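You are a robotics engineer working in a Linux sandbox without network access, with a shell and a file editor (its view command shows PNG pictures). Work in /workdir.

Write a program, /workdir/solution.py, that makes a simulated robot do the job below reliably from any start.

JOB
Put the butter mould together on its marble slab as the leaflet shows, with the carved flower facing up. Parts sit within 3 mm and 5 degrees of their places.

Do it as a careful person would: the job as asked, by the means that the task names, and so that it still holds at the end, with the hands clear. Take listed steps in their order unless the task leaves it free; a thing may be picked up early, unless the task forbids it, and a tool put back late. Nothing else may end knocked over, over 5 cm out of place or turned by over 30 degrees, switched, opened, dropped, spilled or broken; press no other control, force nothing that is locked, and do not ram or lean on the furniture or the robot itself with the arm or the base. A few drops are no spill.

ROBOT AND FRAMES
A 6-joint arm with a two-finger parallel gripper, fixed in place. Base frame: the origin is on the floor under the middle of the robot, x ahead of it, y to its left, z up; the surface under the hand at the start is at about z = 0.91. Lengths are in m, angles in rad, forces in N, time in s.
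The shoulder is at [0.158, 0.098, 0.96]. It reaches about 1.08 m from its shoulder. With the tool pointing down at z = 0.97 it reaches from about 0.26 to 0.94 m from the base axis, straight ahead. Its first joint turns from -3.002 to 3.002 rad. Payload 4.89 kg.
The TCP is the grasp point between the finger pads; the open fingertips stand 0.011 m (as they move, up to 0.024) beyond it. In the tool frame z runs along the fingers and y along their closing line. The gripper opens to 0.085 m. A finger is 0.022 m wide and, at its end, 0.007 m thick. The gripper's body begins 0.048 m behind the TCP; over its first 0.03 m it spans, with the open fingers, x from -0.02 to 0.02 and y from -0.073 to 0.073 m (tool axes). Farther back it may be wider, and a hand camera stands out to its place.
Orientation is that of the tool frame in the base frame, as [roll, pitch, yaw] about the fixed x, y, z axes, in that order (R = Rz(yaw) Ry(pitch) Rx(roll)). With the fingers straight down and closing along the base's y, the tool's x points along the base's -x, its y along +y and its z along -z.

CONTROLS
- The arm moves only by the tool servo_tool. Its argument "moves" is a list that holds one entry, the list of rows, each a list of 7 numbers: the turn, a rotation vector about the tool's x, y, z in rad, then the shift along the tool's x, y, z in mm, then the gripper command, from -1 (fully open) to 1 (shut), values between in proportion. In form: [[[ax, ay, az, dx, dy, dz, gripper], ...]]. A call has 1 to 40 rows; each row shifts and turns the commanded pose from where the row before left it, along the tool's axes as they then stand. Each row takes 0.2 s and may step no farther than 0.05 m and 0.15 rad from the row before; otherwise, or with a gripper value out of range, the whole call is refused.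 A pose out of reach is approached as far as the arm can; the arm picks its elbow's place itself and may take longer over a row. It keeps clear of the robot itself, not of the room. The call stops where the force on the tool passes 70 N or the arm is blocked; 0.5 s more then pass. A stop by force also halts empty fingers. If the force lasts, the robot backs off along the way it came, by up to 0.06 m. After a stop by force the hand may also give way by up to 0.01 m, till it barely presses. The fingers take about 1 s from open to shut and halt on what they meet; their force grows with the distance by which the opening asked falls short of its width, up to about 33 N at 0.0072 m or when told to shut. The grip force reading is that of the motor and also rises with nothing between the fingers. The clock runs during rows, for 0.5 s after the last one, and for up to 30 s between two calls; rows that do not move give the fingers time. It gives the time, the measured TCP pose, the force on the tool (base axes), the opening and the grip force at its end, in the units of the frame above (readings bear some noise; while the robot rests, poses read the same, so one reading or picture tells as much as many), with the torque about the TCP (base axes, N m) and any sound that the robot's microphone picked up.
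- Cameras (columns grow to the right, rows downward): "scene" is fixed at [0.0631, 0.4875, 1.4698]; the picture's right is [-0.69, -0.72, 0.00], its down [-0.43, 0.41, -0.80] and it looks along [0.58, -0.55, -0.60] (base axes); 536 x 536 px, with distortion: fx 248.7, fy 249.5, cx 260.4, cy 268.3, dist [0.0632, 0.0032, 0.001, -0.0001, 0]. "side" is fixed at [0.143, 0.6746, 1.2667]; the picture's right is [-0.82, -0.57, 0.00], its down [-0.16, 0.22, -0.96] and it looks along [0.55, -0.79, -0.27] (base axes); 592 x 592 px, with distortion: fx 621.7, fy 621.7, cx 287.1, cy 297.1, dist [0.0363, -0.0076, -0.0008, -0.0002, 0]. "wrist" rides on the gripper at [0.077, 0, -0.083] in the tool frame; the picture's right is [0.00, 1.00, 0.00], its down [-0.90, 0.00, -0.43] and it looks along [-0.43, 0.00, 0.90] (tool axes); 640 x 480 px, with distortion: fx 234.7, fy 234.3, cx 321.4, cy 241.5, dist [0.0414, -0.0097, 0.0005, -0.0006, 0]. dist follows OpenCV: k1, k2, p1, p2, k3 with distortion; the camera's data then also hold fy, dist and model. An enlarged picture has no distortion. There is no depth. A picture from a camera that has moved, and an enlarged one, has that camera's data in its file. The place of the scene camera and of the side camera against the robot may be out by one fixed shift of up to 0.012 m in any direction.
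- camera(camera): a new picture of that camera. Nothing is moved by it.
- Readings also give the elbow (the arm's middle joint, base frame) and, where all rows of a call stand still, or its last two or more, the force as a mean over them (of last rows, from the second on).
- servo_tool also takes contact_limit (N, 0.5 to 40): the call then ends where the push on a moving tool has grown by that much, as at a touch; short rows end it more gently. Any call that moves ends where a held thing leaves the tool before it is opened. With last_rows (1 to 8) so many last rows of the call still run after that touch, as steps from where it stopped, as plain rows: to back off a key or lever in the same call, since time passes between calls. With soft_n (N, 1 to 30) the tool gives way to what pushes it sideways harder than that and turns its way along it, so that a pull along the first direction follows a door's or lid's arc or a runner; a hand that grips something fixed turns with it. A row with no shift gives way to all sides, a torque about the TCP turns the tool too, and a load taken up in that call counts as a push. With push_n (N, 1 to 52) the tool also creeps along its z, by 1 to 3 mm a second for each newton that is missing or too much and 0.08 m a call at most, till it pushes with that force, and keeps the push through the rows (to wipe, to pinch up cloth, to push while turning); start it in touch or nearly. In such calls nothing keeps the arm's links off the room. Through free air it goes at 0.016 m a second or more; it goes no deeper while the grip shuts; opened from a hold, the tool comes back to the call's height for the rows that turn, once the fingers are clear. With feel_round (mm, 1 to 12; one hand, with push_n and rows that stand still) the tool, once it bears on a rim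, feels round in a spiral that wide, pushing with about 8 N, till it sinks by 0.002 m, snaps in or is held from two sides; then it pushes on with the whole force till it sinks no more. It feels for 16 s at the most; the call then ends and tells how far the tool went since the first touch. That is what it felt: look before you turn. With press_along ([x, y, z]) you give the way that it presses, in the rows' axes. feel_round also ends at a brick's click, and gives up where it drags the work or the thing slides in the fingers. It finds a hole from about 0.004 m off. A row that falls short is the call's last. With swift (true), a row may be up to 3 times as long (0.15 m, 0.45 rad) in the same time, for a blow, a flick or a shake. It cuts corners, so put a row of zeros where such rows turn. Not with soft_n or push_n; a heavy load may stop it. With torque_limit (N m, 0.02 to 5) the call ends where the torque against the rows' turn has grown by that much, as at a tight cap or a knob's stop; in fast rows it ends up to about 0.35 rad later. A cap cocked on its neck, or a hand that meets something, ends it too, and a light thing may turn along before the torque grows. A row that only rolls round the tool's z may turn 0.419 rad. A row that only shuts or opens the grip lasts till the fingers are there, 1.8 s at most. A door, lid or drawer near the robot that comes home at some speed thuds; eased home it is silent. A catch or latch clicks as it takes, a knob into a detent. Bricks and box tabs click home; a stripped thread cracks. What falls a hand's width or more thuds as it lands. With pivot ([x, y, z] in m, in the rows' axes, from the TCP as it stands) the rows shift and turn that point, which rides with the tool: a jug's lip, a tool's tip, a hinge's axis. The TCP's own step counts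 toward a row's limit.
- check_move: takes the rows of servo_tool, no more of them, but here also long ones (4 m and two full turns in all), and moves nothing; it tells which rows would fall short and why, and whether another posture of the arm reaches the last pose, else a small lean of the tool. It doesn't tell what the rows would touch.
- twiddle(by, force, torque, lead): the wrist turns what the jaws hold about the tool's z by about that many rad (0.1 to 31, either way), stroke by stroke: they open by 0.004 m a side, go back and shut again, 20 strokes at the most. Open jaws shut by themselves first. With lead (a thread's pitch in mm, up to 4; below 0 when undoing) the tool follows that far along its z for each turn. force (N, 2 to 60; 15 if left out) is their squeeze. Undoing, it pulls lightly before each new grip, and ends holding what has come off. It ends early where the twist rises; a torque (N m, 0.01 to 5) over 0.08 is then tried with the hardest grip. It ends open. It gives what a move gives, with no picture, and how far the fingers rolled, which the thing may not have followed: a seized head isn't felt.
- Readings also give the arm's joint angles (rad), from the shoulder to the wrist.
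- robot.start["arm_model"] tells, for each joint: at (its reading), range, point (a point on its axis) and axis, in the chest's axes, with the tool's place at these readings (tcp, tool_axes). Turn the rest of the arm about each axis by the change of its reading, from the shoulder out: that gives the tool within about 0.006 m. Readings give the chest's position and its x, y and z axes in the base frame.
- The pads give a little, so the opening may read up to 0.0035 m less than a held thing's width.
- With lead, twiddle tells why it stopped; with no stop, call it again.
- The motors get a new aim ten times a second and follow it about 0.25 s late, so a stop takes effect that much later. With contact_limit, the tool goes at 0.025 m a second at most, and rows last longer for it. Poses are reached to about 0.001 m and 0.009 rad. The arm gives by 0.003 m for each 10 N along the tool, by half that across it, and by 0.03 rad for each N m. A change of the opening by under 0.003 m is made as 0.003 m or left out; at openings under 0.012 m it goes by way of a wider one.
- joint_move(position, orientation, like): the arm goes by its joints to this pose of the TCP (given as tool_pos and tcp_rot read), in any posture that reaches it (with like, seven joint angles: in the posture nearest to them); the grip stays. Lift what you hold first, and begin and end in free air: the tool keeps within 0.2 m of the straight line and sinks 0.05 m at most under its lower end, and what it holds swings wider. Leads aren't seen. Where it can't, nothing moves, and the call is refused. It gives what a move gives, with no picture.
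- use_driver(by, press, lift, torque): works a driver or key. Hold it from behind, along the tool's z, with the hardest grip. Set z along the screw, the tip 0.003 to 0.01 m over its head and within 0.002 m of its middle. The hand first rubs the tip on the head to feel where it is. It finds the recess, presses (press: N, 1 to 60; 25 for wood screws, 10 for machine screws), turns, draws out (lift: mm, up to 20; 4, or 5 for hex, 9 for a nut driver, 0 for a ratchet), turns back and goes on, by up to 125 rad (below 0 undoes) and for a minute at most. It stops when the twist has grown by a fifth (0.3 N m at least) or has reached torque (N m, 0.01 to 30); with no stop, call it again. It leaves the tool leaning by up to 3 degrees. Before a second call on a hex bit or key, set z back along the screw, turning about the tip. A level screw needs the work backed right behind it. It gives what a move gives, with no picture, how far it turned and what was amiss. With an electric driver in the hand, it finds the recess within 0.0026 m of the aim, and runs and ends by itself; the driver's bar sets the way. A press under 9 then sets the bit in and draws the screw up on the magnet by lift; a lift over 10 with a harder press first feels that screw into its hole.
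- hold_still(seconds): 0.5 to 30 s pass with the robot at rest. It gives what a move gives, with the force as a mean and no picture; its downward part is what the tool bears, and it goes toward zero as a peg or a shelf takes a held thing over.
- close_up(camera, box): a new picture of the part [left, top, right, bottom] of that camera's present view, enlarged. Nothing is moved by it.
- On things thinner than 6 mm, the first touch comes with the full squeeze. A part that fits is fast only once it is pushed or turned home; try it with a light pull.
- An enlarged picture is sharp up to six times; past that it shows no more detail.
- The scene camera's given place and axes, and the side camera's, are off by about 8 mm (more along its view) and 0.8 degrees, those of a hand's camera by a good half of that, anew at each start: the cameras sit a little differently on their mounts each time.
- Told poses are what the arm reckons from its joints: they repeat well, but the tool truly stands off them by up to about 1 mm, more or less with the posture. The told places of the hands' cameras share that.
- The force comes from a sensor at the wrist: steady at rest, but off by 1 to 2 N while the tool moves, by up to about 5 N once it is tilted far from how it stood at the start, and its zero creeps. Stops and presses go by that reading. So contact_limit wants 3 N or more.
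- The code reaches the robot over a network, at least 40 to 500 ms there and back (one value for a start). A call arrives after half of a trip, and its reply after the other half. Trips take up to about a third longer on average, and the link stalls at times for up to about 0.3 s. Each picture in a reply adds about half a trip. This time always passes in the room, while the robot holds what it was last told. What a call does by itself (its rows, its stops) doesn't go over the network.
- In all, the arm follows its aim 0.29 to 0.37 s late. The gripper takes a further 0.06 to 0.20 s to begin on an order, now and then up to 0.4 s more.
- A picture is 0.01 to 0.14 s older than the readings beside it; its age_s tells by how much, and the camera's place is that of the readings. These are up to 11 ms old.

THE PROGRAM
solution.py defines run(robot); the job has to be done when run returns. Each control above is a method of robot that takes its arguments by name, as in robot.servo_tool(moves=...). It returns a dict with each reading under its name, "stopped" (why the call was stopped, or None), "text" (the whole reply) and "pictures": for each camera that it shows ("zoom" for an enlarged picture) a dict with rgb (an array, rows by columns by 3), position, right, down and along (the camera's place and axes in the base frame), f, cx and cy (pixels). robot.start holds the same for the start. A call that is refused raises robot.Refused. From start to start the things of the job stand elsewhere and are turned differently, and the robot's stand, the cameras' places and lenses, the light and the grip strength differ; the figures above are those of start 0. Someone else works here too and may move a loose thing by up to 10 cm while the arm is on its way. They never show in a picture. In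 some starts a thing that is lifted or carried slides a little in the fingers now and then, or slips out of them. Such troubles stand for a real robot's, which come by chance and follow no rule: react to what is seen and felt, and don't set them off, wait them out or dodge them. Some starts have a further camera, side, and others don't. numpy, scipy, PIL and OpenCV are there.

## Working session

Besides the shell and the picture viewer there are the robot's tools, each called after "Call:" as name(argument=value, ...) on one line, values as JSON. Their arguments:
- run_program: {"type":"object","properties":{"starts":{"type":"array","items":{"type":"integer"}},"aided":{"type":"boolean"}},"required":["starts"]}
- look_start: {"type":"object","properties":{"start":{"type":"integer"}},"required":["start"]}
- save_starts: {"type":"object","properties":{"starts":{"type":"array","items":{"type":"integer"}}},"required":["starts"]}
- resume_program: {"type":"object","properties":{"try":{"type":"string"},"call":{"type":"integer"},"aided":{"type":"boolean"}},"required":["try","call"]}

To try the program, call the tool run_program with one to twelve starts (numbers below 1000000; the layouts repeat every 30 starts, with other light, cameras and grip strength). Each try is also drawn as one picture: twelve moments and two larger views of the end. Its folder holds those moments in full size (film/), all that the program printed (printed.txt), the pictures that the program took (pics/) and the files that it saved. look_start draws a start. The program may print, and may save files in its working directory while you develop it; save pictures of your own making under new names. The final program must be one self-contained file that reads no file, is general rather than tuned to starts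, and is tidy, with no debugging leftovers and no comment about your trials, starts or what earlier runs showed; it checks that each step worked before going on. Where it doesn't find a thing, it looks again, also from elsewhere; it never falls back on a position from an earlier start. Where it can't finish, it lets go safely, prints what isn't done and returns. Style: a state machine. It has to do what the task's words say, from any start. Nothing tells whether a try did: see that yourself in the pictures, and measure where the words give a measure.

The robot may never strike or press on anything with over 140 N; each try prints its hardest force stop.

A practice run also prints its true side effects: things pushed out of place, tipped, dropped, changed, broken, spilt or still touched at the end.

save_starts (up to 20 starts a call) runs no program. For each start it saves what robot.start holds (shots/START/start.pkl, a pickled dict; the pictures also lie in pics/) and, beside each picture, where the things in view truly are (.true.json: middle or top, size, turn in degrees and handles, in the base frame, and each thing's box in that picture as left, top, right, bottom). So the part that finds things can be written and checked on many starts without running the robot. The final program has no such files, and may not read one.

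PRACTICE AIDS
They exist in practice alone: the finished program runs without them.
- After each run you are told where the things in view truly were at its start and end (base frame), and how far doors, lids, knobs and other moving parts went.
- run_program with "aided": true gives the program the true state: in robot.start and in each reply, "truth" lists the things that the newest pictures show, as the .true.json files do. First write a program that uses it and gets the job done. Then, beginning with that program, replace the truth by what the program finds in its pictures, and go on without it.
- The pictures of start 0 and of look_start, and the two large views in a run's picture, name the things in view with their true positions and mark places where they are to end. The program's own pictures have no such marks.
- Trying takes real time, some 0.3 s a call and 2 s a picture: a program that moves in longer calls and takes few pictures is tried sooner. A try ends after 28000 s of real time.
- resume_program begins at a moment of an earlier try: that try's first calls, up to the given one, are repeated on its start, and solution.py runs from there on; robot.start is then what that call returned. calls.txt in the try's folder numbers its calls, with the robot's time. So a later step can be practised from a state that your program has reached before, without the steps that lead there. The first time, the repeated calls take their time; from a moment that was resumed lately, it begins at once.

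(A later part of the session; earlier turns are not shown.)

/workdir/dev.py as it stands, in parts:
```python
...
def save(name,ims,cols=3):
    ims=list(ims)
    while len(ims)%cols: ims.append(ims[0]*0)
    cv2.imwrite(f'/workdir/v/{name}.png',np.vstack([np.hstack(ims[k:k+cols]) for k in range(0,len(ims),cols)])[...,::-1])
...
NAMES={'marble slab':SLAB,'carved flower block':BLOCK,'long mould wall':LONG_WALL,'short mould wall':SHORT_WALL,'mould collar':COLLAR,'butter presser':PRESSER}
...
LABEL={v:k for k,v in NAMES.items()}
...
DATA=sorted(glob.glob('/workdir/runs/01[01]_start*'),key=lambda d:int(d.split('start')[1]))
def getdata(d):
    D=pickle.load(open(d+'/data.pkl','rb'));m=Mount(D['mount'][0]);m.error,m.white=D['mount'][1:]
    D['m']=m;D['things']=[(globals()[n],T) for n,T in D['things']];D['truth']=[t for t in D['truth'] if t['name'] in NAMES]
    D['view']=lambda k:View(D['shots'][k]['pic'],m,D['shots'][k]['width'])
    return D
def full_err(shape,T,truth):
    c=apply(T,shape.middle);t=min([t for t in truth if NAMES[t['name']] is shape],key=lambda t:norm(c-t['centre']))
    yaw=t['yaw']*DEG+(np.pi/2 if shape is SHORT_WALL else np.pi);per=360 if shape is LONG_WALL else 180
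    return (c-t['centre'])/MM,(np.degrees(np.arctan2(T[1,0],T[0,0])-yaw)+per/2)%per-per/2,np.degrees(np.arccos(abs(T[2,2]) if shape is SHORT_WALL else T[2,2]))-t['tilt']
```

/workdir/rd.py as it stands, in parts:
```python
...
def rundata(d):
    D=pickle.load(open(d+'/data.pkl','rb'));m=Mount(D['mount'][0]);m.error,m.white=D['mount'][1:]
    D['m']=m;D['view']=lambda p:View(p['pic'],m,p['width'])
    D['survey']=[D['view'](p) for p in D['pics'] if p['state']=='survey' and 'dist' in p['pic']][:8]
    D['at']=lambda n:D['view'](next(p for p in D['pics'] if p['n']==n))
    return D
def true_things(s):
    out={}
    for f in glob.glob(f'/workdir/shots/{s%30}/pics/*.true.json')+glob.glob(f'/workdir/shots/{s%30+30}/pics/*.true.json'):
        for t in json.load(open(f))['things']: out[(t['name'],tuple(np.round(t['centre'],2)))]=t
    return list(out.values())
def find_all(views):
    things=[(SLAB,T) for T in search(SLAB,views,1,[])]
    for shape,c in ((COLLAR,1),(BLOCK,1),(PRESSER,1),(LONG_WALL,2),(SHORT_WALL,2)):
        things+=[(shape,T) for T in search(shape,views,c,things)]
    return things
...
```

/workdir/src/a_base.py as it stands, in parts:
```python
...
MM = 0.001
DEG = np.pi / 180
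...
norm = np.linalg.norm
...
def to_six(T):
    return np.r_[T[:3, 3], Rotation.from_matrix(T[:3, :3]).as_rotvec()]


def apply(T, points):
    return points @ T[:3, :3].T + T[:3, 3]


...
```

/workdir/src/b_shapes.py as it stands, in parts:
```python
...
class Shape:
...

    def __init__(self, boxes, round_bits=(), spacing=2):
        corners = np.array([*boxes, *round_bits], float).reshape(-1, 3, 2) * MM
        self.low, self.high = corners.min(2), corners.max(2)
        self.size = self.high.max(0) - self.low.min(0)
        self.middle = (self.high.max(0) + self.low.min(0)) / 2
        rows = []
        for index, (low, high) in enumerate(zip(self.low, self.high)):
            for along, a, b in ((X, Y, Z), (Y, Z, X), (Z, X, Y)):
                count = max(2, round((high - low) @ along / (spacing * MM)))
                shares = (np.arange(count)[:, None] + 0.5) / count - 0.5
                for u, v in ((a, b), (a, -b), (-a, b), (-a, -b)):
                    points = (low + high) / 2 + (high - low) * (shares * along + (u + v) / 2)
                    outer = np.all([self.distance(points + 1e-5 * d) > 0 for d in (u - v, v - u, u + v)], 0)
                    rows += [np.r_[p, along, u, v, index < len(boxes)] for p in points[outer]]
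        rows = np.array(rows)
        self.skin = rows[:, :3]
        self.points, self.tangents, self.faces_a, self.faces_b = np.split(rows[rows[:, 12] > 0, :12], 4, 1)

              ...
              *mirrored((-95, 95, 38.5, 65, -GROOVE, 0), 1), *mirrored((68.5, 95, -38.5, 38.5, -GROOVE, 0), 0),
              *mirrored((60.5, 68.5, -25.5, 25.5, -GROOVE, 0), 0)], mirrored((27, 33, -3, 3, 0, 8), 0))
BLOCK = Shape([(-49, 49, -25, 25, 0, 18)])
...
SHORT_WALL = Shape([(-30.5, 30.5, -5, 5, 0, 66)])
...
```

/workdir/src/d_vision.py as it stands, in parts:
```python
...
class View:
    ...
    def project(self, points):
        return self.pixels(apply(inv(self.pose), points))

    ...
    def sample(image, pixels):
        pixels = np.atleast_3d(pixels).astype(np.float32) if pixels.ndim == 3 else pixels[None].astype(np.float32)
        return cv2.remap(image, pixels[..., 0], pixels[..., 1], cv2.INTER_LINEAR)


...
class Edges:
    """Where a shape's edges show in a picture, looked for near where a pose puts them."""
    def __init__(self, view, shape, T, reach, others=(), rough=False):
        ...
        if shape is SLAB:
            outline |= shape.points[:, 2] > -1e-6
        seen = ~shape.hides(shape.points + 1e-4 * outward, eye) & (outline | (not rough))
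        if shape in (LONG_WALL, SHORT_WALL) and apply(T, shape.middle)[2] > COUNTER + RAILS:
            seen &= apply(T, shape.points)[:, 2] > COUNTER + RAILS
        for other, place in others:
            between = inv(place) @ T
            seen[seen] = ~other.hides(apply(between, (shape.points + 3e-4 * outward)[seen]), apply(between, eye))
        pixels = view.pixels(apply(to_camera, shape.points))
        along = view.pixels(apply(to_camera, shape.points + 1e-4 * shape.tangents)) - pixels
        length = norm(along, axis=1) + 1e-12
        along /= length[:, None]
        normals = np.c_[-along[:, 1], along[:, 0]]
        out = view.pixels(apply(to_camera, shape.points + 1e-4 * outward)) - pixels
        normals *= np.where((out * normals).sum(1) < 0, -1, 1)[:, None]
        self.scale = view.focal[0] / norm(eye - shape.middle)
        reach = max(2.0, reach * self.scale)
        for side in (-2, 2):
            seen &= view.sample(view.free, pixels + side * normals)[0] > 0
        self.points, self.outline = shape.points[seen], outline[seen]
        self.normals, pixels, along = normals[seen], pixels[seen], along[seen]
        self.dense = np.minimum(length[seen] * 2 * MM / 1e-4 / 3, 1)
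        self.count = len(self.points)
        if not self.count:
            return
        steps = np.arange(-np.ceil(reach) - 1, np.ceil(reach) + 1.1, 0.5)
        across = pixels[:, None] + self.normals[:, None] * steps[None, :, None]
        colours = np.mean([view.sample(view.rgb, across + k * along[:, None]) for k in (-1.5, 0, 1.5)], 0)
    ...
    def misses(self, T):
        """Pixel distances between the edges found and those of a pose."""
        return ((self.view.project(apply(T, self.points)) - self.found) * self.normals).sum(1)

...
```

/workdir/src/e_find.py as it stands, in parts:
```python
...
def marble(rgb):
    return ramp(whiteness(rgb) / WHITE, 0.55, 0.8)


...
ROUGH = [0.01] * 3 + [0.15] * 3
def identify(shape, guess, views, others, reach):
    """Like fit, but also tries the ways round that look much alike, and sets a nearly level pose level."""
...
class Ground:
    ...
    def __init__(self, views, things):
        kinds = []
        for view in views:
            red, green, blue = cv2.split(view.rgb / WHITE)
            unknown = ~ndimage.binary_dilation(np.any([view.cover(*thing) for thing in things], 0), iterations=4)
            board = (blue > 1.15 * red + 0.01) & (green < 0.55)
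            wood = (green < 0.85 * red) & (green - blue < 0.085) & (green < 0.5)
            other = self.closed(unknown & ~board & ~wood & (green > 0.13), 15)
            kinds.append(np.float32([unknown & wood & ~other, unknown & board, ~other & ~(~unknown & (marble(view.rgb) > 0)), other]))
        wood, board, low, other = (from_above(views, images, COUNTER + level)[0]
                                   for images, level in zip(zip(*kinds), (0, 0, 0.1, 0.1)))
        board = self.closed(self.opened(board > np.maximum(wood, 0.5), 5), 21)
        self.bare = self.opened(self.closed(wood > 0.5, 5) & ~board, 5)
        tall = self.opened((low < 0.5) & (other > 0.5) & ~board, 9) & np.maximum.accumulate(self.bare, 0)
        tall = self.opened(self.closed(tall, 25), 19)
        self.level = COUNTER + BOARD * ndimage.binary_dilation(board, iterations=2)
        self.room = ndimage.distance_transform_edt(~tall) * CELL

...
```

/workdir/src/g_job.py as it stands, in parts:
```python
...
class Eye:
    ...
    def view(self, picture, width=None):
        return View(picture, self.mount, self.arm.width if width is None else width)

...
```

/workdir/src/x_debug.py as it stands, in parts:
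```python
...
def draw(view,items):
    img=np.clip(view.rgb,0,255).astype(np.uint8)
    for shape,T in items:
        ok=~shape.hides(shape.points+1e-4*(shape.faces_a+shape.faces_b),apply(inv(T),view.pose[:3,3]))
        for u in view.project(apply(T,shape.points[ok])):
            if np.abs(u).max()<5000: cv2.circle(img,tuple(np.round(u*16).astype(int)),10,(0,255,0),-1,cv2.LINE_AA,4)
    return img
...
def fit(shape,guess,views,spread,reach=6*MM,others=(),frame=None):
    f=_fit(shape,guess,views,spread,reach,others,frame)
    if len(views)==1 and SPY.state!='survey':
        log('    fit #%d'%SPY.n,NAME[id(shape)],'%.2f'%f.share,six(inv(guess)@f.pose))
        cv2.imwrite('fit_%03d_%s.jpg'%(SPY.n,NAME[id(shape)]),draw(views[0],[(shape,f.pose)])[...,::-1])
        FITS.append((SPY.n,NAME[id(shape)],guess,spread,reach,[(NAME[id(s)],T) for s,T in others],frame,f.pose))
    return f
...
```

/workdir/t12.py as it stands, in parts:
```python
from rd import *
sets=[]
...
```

View /workdir/v/a.png

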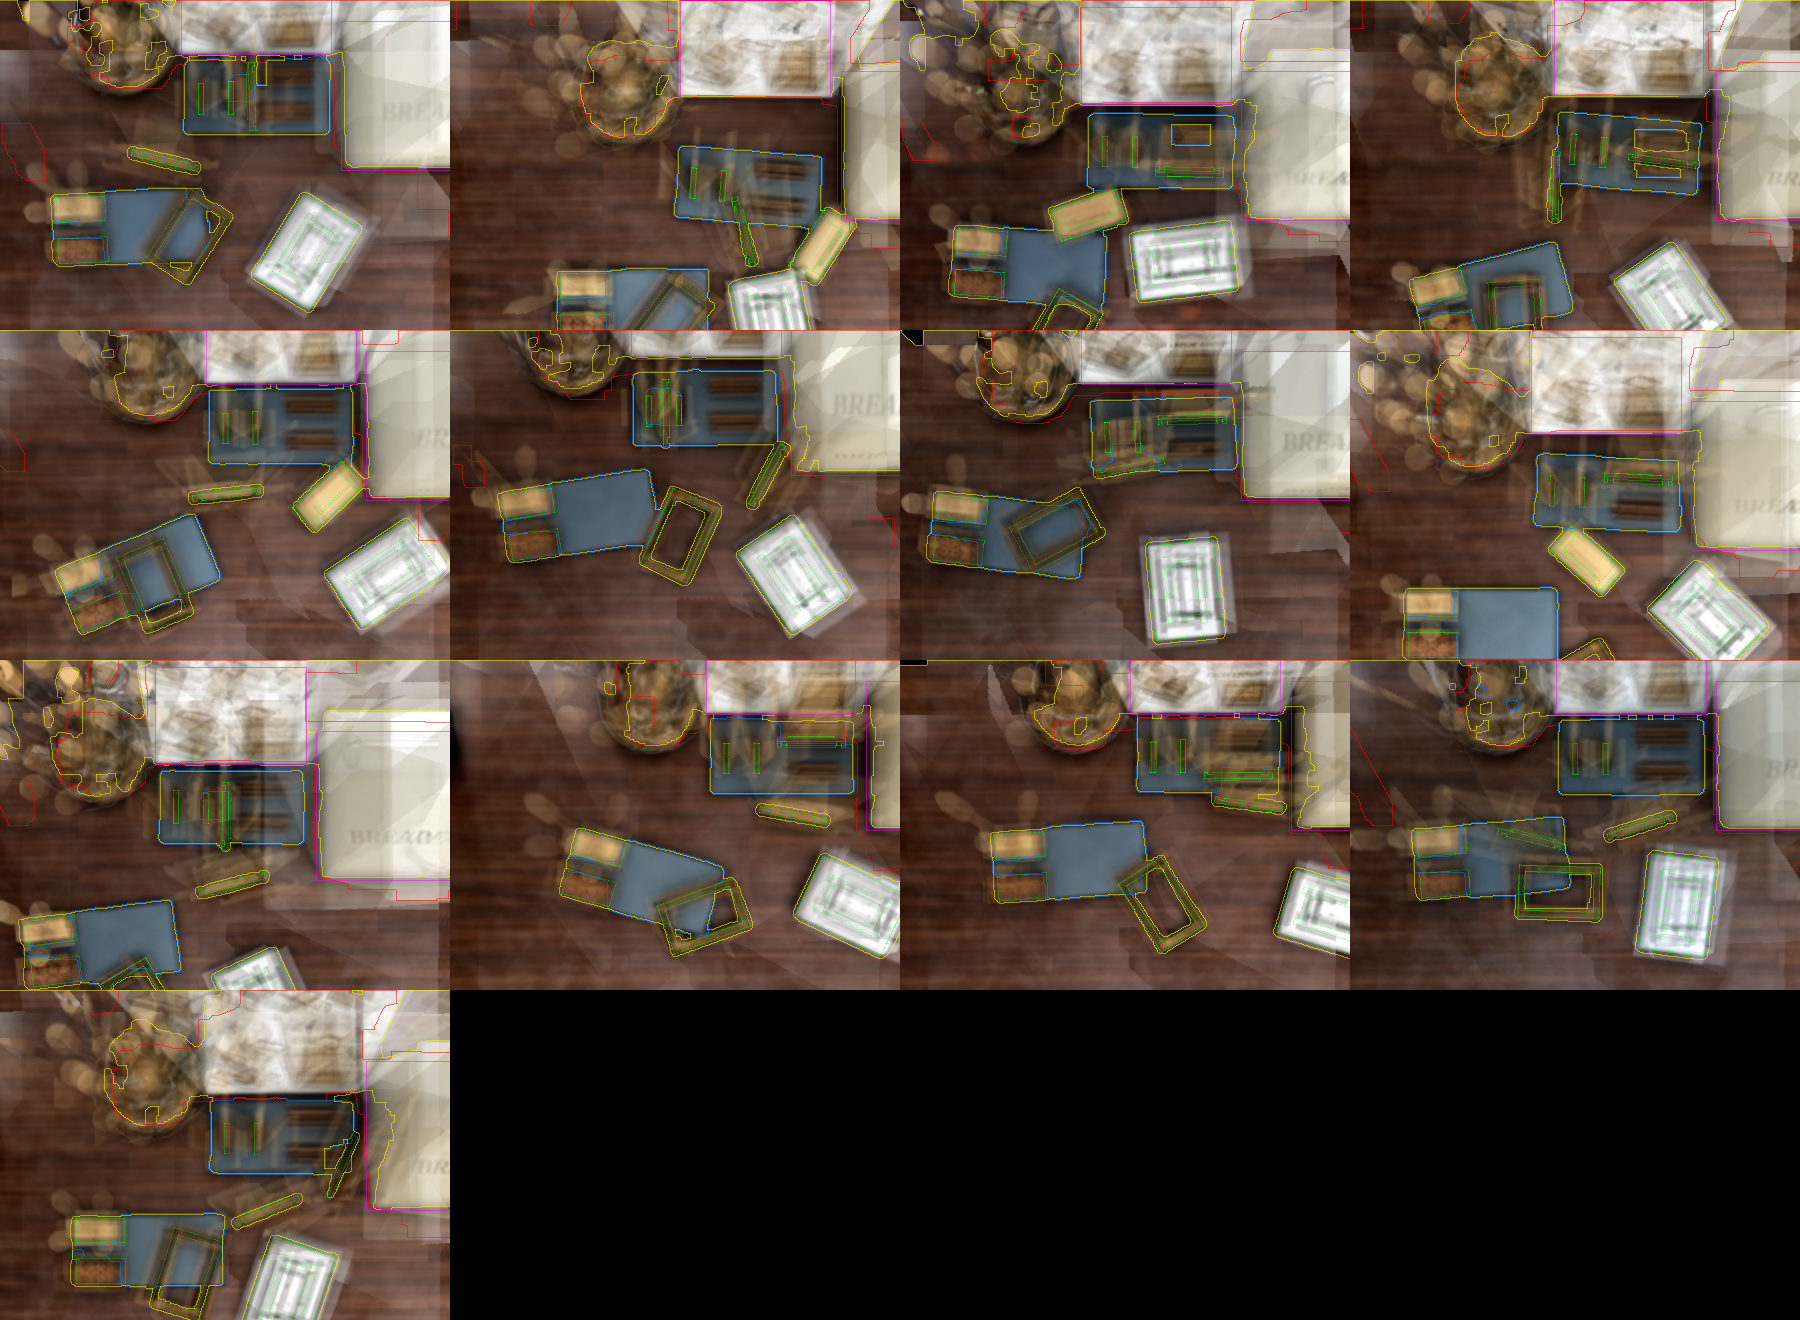

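```bash
cd /workdir && python3 - <<'E'
p='/workdir/src/e_find.py';s=open(p).read()
s=s.replace("~other & ~(~unknown & (marble(view.rgb) > 0))","~other").replace("(0, 0, 0.1, 0.1)","(0, 0, LV, LV)")
open('/workdir/src/e_find.py','w').write(s)
E
for lv in 0.04 0.06; do echo LV $lv; sed "s/^from rd import \*/import builtins;builtins.LV=$lv\nfrom rd import */" t12.py > /tmp/t12_$lv.py;  PYTHONPATH=. python3 /tmp/t12_$lv.py | sed 's/np.int64//g;s/[()]//g' | tail -13; done
```

```text
LV 0.04
LV 0.06Traceback (most recent call last):
  File "/tmp/t12_0.04.py", line 2, in <module>
    from rd import *
  File "/workdir/rd.py", line 1, in <module>
    from dev import *
  File "/workdir/dev.py", line 5, in <module>
    exec(compile(_src,_f,'exec'))
    ~~~~^^^^^^^^^^^^^^^^^^^^^^^^^
  File "a_base", line 5, in <module>
    exec(compile(_src,_f,'exec'))
    ^^^^^^
ModuleNotFoundError: No module named 'cv2'
Traceback (most recent call last):
  File "/tmp/t12_0.06.py", line 2, in <module>
    from rd import *
  File "/workdir/rd.py", line 1, in <module>
    from dev import *
  File "/workdir/dev.py", line 5, in <module>
    exec(compile(_src,_f,'exec'))
    ~~~~^^^^^^^^^^^^^^^^^^^^^^^^^
  File "a_base", line 5, in <module>
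    exec(compile(_src,_f,'exec'))
    ^^^^^^
ModuleNotFoundError: No module named 'cv2'
```

```bash
cd /workdir && for lv in 0.04 0.06; do echo LV $lv; sed "s/^from rd import \*/import builtins;builtins.LV=$lv\nfrom rd import */" t12.py > t12b.py;  python3 t12b.py | sed 's/np.int64//g;s/[()]//g' | tail -13; done
```

```text
LV 0.04
_start0 [-10, 2, 2, 2, 2, 2, 2, 2, 2, 2] front 2
_start3 [-10, 0, 0, 0, 0, 0, 0, 0, 0, 0] front 2
_start4 [-6, -2, 2, 2, -18, -18, -18, -18, -2, -2] front 4
_start8 [-4, -4, -4, -4, -4, -4, -4, -4, -4, 0] front 2
start11 [-8, -4, 0, 8, 8, 8, 8, 8, 8, 8] front -2
start12 [-22, -22, -22, -22, -10, 2, 2, 2, 2, 2] front -2
start14 [-14, -2, 2, 2, 2, 2, 2, 2, 2, 2] front -2
start15 [-6, 14, 14, 14, 14, 2, 2, 2, 2, 2] front 2
start22 [-8, 0, 0, 0, 0, 0, 0, 0, 0, 0] front 2
start24 [-8, 4, 4, 4, 4, 0, 0, 0, -2, -2] front 2
start25 [-6, -6, -6, -14, -14, -12, -4, -4, -4, -4] front -2
start31 [-4, -4, 0, 0, 0, 0, 4, 4, 4, 4] front 2
5 [-8, -8, -12, -20, -24, -24, -36, -36, -36, -36] front 0
LV 0.06
_start0 [-10, 6, 6, 6, 6, 6, 6, 6, 6, 6] front 2
_start3 [-12, 2, 2, 2, 2, 2, 2, 2, 2, 2] front 2
_start4 [-6, 2, 2, 6, 6, 6, 6, 6, 2, 2] front 4
_start8 [-4, -4, -4, -4, -4, -4, -4, 4, 4, 4] front 2
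start11 [-8, -4, 8, 8, 8, 8, 8, 8, 12, 12] front 2
start12 [-18, -6, -2, -2, 2, 6, 6, 6, 6, 6] front 0
start14 [-10, -2, 6, 6, 6, 6, 6, 6, 6, 6] front 2
start15 [-18, 2, 18, 18, 14, 14, 6, 6, 6, 6] front 0
start22 [-8, 0, 0, 0, 0, 0, 0, 0, 0, 0] front 2
start24 [8, 8, 8, 8, 6, 6, 6, 6, 6, 6] front 6
start25 [-2, -2, -2, -2, -2, -2, 0, 0, 0, 0] front 2
start31 [-4, -4, 0, 0, 4, 4, 4, 8, 8, 8] front 2
5 [-8, -8, -4, -4, -4, -4, -12, -12, -12, 0] front 0
```

```bash
cd /workdir && sed -i 's/(0, 0, LV, LV)/(0, 0, 0.075, 0.075)/' src/e_find.py && cat > t13.py <<'E'
from rd import *
D=rundata('runs/013_start20');things=find_all(D['survey'])
for s,T in things: print(LABEL[s],apply(T,s.middle)*1000,to_six(T)[3:]/DEG)
V=[D['view'](p) for p in D['pics'][-2:]]
ims=[]
for s,T in things:
    if s is SHORT_WALL and T[1,3]>0.06:
        f=fit(s,T,V,ROUGH,7*MM);print(f.share,f.evidence,apply(f.pose,s.middle)*1000,to_six(f.pose)[3:]/DEG)
        g=identify(s,T,V,[],7*MM);print(g.share,g.evidence,apply(g.pose,s.middle)*1000,to_six(g.pose)[3:]/DEG)
        ims+=[draw(v,[(s,P)]) for P in(T,f.pose,g.pose) for v in V]
save('a',ims[0::2]+ims[1::2],3)
import collections
c=collections.Counter()
for s in range(30):
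    for t in true_things(s):
        if t['name'] in NAMES and t.get('tilt',0)>2: c[(t['name'],t['tilt'])]+=1
print(sorted(c.items()))
E
python3 t13.py
```

```text
marble slab [ 627.74 -228.9   927.53] [0.   0.   7.41]
mould collar [574.02 143.39 925.35] [ 0.84 -3.51 31.82]
carved flower block [659.72 376.85 928.6 ] [-0.   -0.   80.84]
butter presser [740.67 363.79 962.3 ] [-0.    0.   80.91]
long mould wall [823.54 264.02 943.39] [-2.66 -2.41 91.46]
long mould wall [652.56 -64.48 942.51] [ -0.65  -5.97 168.24]
short mould wall [898.55  30.79 953.43] [-4.55  0.41  2.43]
short mould wall [896.12  90.46 954.15] [-4.13  0.46  2.8 ]
0.723027933796917 99.3229181176838 [895.09  89.16 953.85] [-2.34 -0.09  2.11]
0.5482135448091247 73.06280850893684 [894.87  90.42 953.84] [-0.   -0.    2.03]
[(('long mould wall', 7), 1), (('long mould wall', 8), 1), (('long mould wall', 84), 1), (('long mould wall', 93), 1), (('long mould wall', 97), 1), (('long mould wall', 99), 1), (('mould collar', 4), 9), (('mould collar', 5), 4), (('mould collar', 6), 4)]
```

View /workdir/v/a.png

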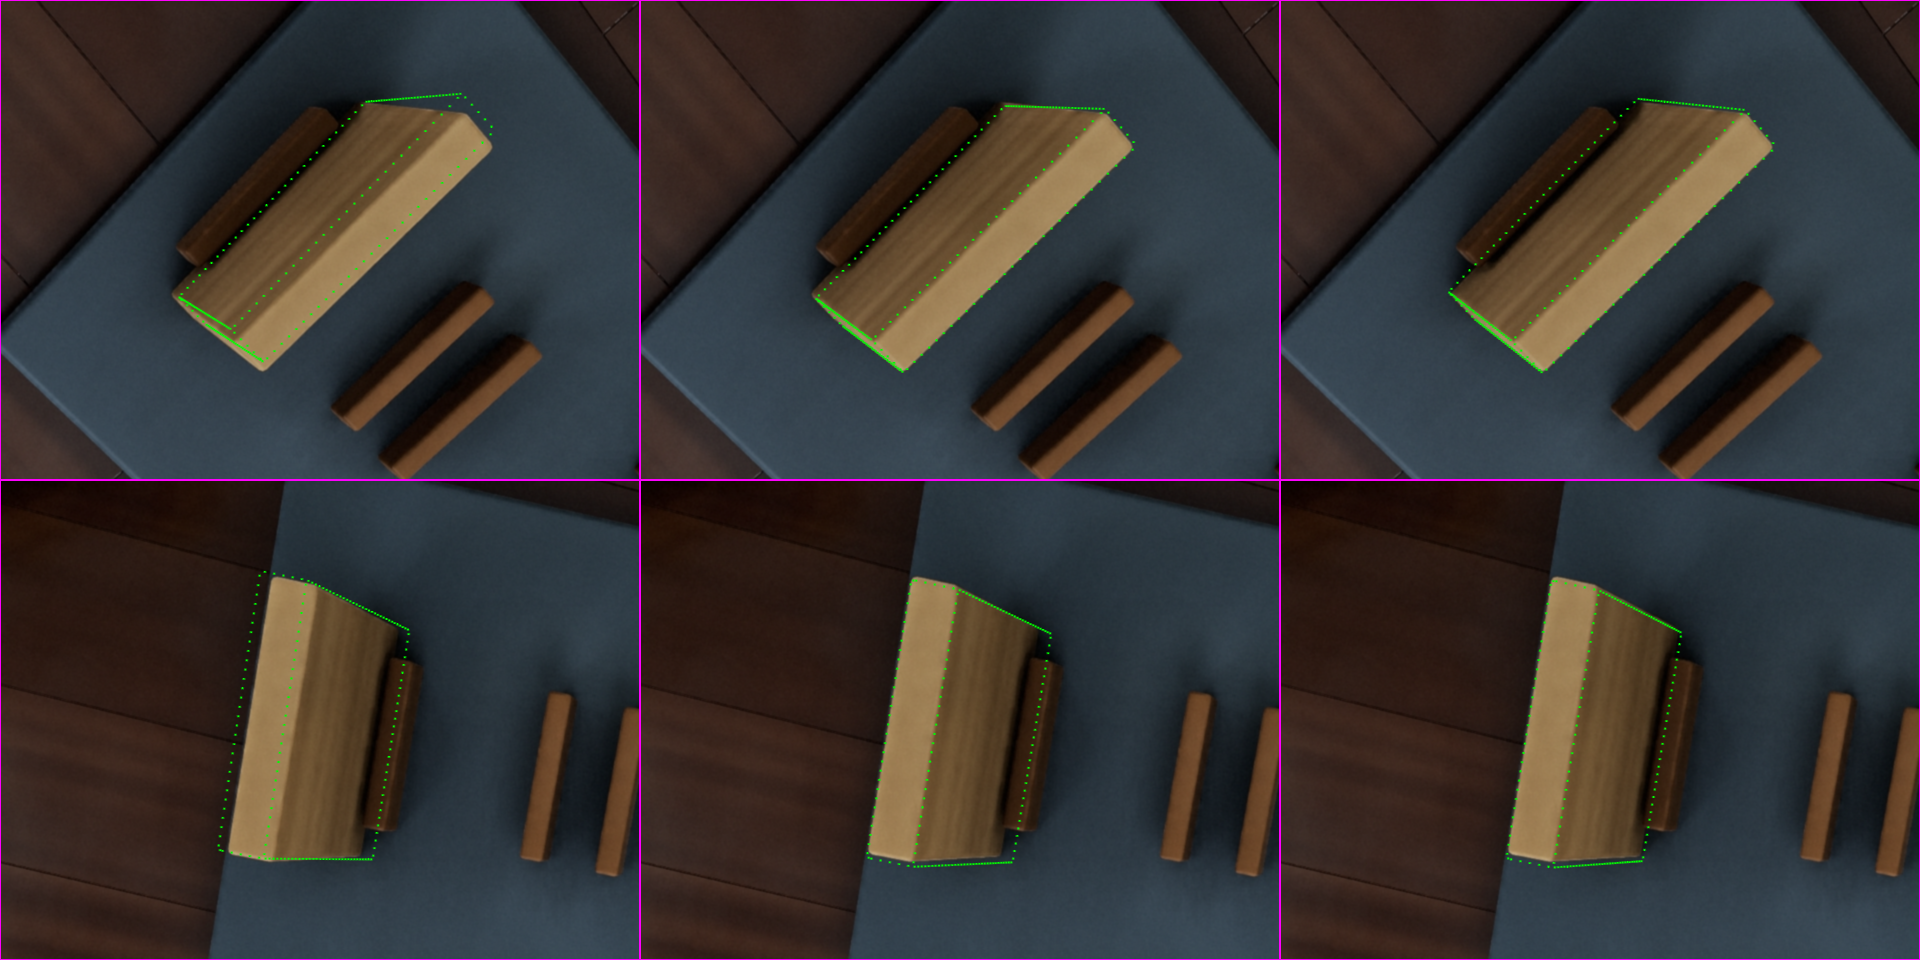

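```bash
cd /workdir && python3 - <<'E'
p='/workdir/src/d_vision.py';s=open(p).read()
s=s.replace("""        pixels = view.pixels(apply(to_camera, shape.points))
        along = view.pixels(apply(to_camera, shape.points + 1e-4 * shape.tangents)) - pixels
""","""        bulge = np.where(outline[:, None], np.cross(shape.tangents, rays), outward)
        bulge *= (np.sign((bulge * outward).sum(1)) / (norm(bulge, axis=1) + 1e-12))[:, None]
        points = shape.points + shape.rounding * (bulge - outward)
        pixels = view.pixels(apply(to_camera, points))
        along = view.pixels(apply(to_camera, points + 1e-4 * shape.tangents)) - pixels
""").replace("out = view.pixels(apply(to_camera, shape.points + 1e-4 * outward)) - pixels","out = view.pixels(apply(to_camera, points + 1e-4 * outward)) - pixels").replace("self.points, self.outline = shape.points[seen], outline[seen]","self.points, self.outline = points[seen], outline[seen]")
open(p,'w').write(s)
p='/workdir/src/b_shapes.py';s=open(p).read()
s=s.replace("round_bits=(), spacing=2):\n","round_bits=(), spacing=2, rounding=0.0):\n        self.rounding = rounding * MM\n")
open(p,'w').write(s)
E
cat > t14.py <<'E'
from rd import *
import collections
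R=collections.defaultdict(list)
for d in DATA[::1]:
    E=getdata(d);sh=E['shots'];Z_=[k for k in range(len(sh)) if 'dist' not in sh[k]['pic']]
    V={k:E['view'](k) for k in Z_}
    for shape,T in E['things']:
        c=apply(T,shape.middle)
        vs=[v for v in V.values() if norm(v.project(c[None])[0]-[320,240])<70]
        if len(vs)<2: continue
        oth=[t for t in E['things'] if t[1] is not T]
        T0=identify(shape,T,vs,oth,7*MM).pose
        for r in(0,.7,1.2,1.8,2.5):
            shape.rounding=r*MM;f=fit(shape,T0,vs,ROUGH,2*MM,oth);e=full_err(shape,f.pose,E['truth'])
            gs=[Edges(v,shape,f.pose,1*MM,oth) for v in vs];res=np.concatenate([(g.misses(f.pose)/g.scale/MM)[g.outline&(g.strength>12)] for g in gs])
            R[LABEL[shape],r].append([f.share,np.median(np.abs(res)),res.mean(),*e[0],e[2]])
        shape.rounding=0
for k in sorted(R): a=np.array(R[k]);print(k,len(a),a.mean(0),a.std(0)[3:])
E
python3 t14.py
```

```text
('long mould wall', 0) 24 [ 0.88  0.09  0.11 -0.49  0.   -0.4   0.56] [0.97 1.14 0.93 0.48]
('long mould wall', 0.7) 24 [ 0.89  0.1  -0.02 -0.51 -0.04  0.04  0.5 ] [0.97 1.13 0.92 0.38]
('long mould wall', 1.2) 24 [ 0.84  0.1  -0.1  -0.56 -0.12  0.43  0.5 ] [0.99 1.2  0.92 0.61]
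('long mould wall', 1.8) 24 [ 0.82  0.13 -0.1  -0.57 -0.13  0.95  0.65] [1.01 1.2  0.93 0.83]
('long mould wall', 2.5) 24 [ 0.77  0.14 -0.13 -0.58 -0.15  1.61  1.11] [1.13 1.2  0.86 1.45]
('marble slab', 0) 12 [ 0.99  0.1  -0.02 -0.26  0.14  0.06  0.14] [0.95 0.81 0.62 0.08]
('marble slab', 0.7) 12 [ 0.99  0.1  -0.01 -0.27  0.14  0.67  0.13] [0.95 0.81 0.62 0.09]
('marble slab', 1.2) 12 [ 0.99  0.1  -0.01 -0.27  0.14  1.12  0.13] [0.96 0.81 0.62 0.09]
('marble slab', 1.8) 12 [ 0.99  0.11 -0.01 -0.28  0.14  1.64  0.13] [0.96 0.81 0.62 0.09]
('marble slab', 2.5) 12 [ 0.99  0.13 -0.   -0.28  0.14  2.25  0.15] [0.95 0.81 0.63 0.09]
('mould collar', 0) 1 [ 0.86  0.1  -0.   -1.27 -0.51 -0.62  0.37] [0. 0. 0. 0.]
('mould collar', 0.7) 1 [ 0.84  0.18 -0.04 -1.2  -0.59 -0.2   0.35] [0. 0. 0. 0.]
('mould collar', 1.2) 1 [ 0.8   0.21 -0.1  -1.14 -0.64  0.17  0.38] [0. 0. 0. 0.]
('mould collar', 1.8) 1 [ 0.75  0.21 -0.17 -1.1  -0.64  0.71  0.39] [0. 0. 0. 0.]
('mould collar', 2.5) 1 [ 0.66  0.17 -0.15 -1.15 -0.59  1.35  0.37] [0. 0. 0. 0.]
('short mould wall', 0) 24 [ 0.84  0.09  0.08 -0.43  0.02 -0.66  1.19] [0.95 1.28 0.69 0.42]
('short mould wall', 0.7) 24 [ 0.86  0.08  0.02 -0.42  0.03 -0.19  0.38] [0.95 1.12 0.69 0.22]
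('short mould wall', 1.2) 24 [ 0.86  0.08 -0.03 -0.41 -0.01  0.2   0.47] [0.94 1.09 0.69 0.38]
('short mould wall', 1.8) 24 [ 0.86  0.09 -0.09 -0.39 -0.06  0.73  1.11] [0.92 1.22 0.68 0.66]
('short mould wall', 2.5) 24 [ 0.83  0.1  -0.14 -0.42 -0.28  1.33  1.88] [0.94 1.34 0.69 0.66]
```

```bash
cd /workdir && sed -i 's/spacing=2, rounding=0.0/spacing=2, rounding=0.8/; s/mirrored((27, 33, -3, 3, 0, 8), 0))/mirrored((27, 33, -3, 3, 0, 8), 0), rounding=0)/' src/b_shapes.py && cat > t15.py <<'E'
from rd import *
ims=[]
for s in(1,5,14,20):
    D=rundata(f'runs/013_start{s}');V=[D['view'](p) for p in D['pics'] if p['state']=='inspect'][:2]
    T=next(f[2] for f in D['fits'] if f[1]=='BLOCK')
    P=np.stack(np.meshgrid(np.arange(-55,55,.25),np.arange(-30,30,.25),18),-1)[:,:,0]*MM
    for v in V: ims.append(np.clip(v.sample(v.rgb,v.project(apply(T,P)))*1.4,0,255).astype(np.uint8))
save('a',ims,4)
E
python3 t15.py
```

```text
(no output)
```

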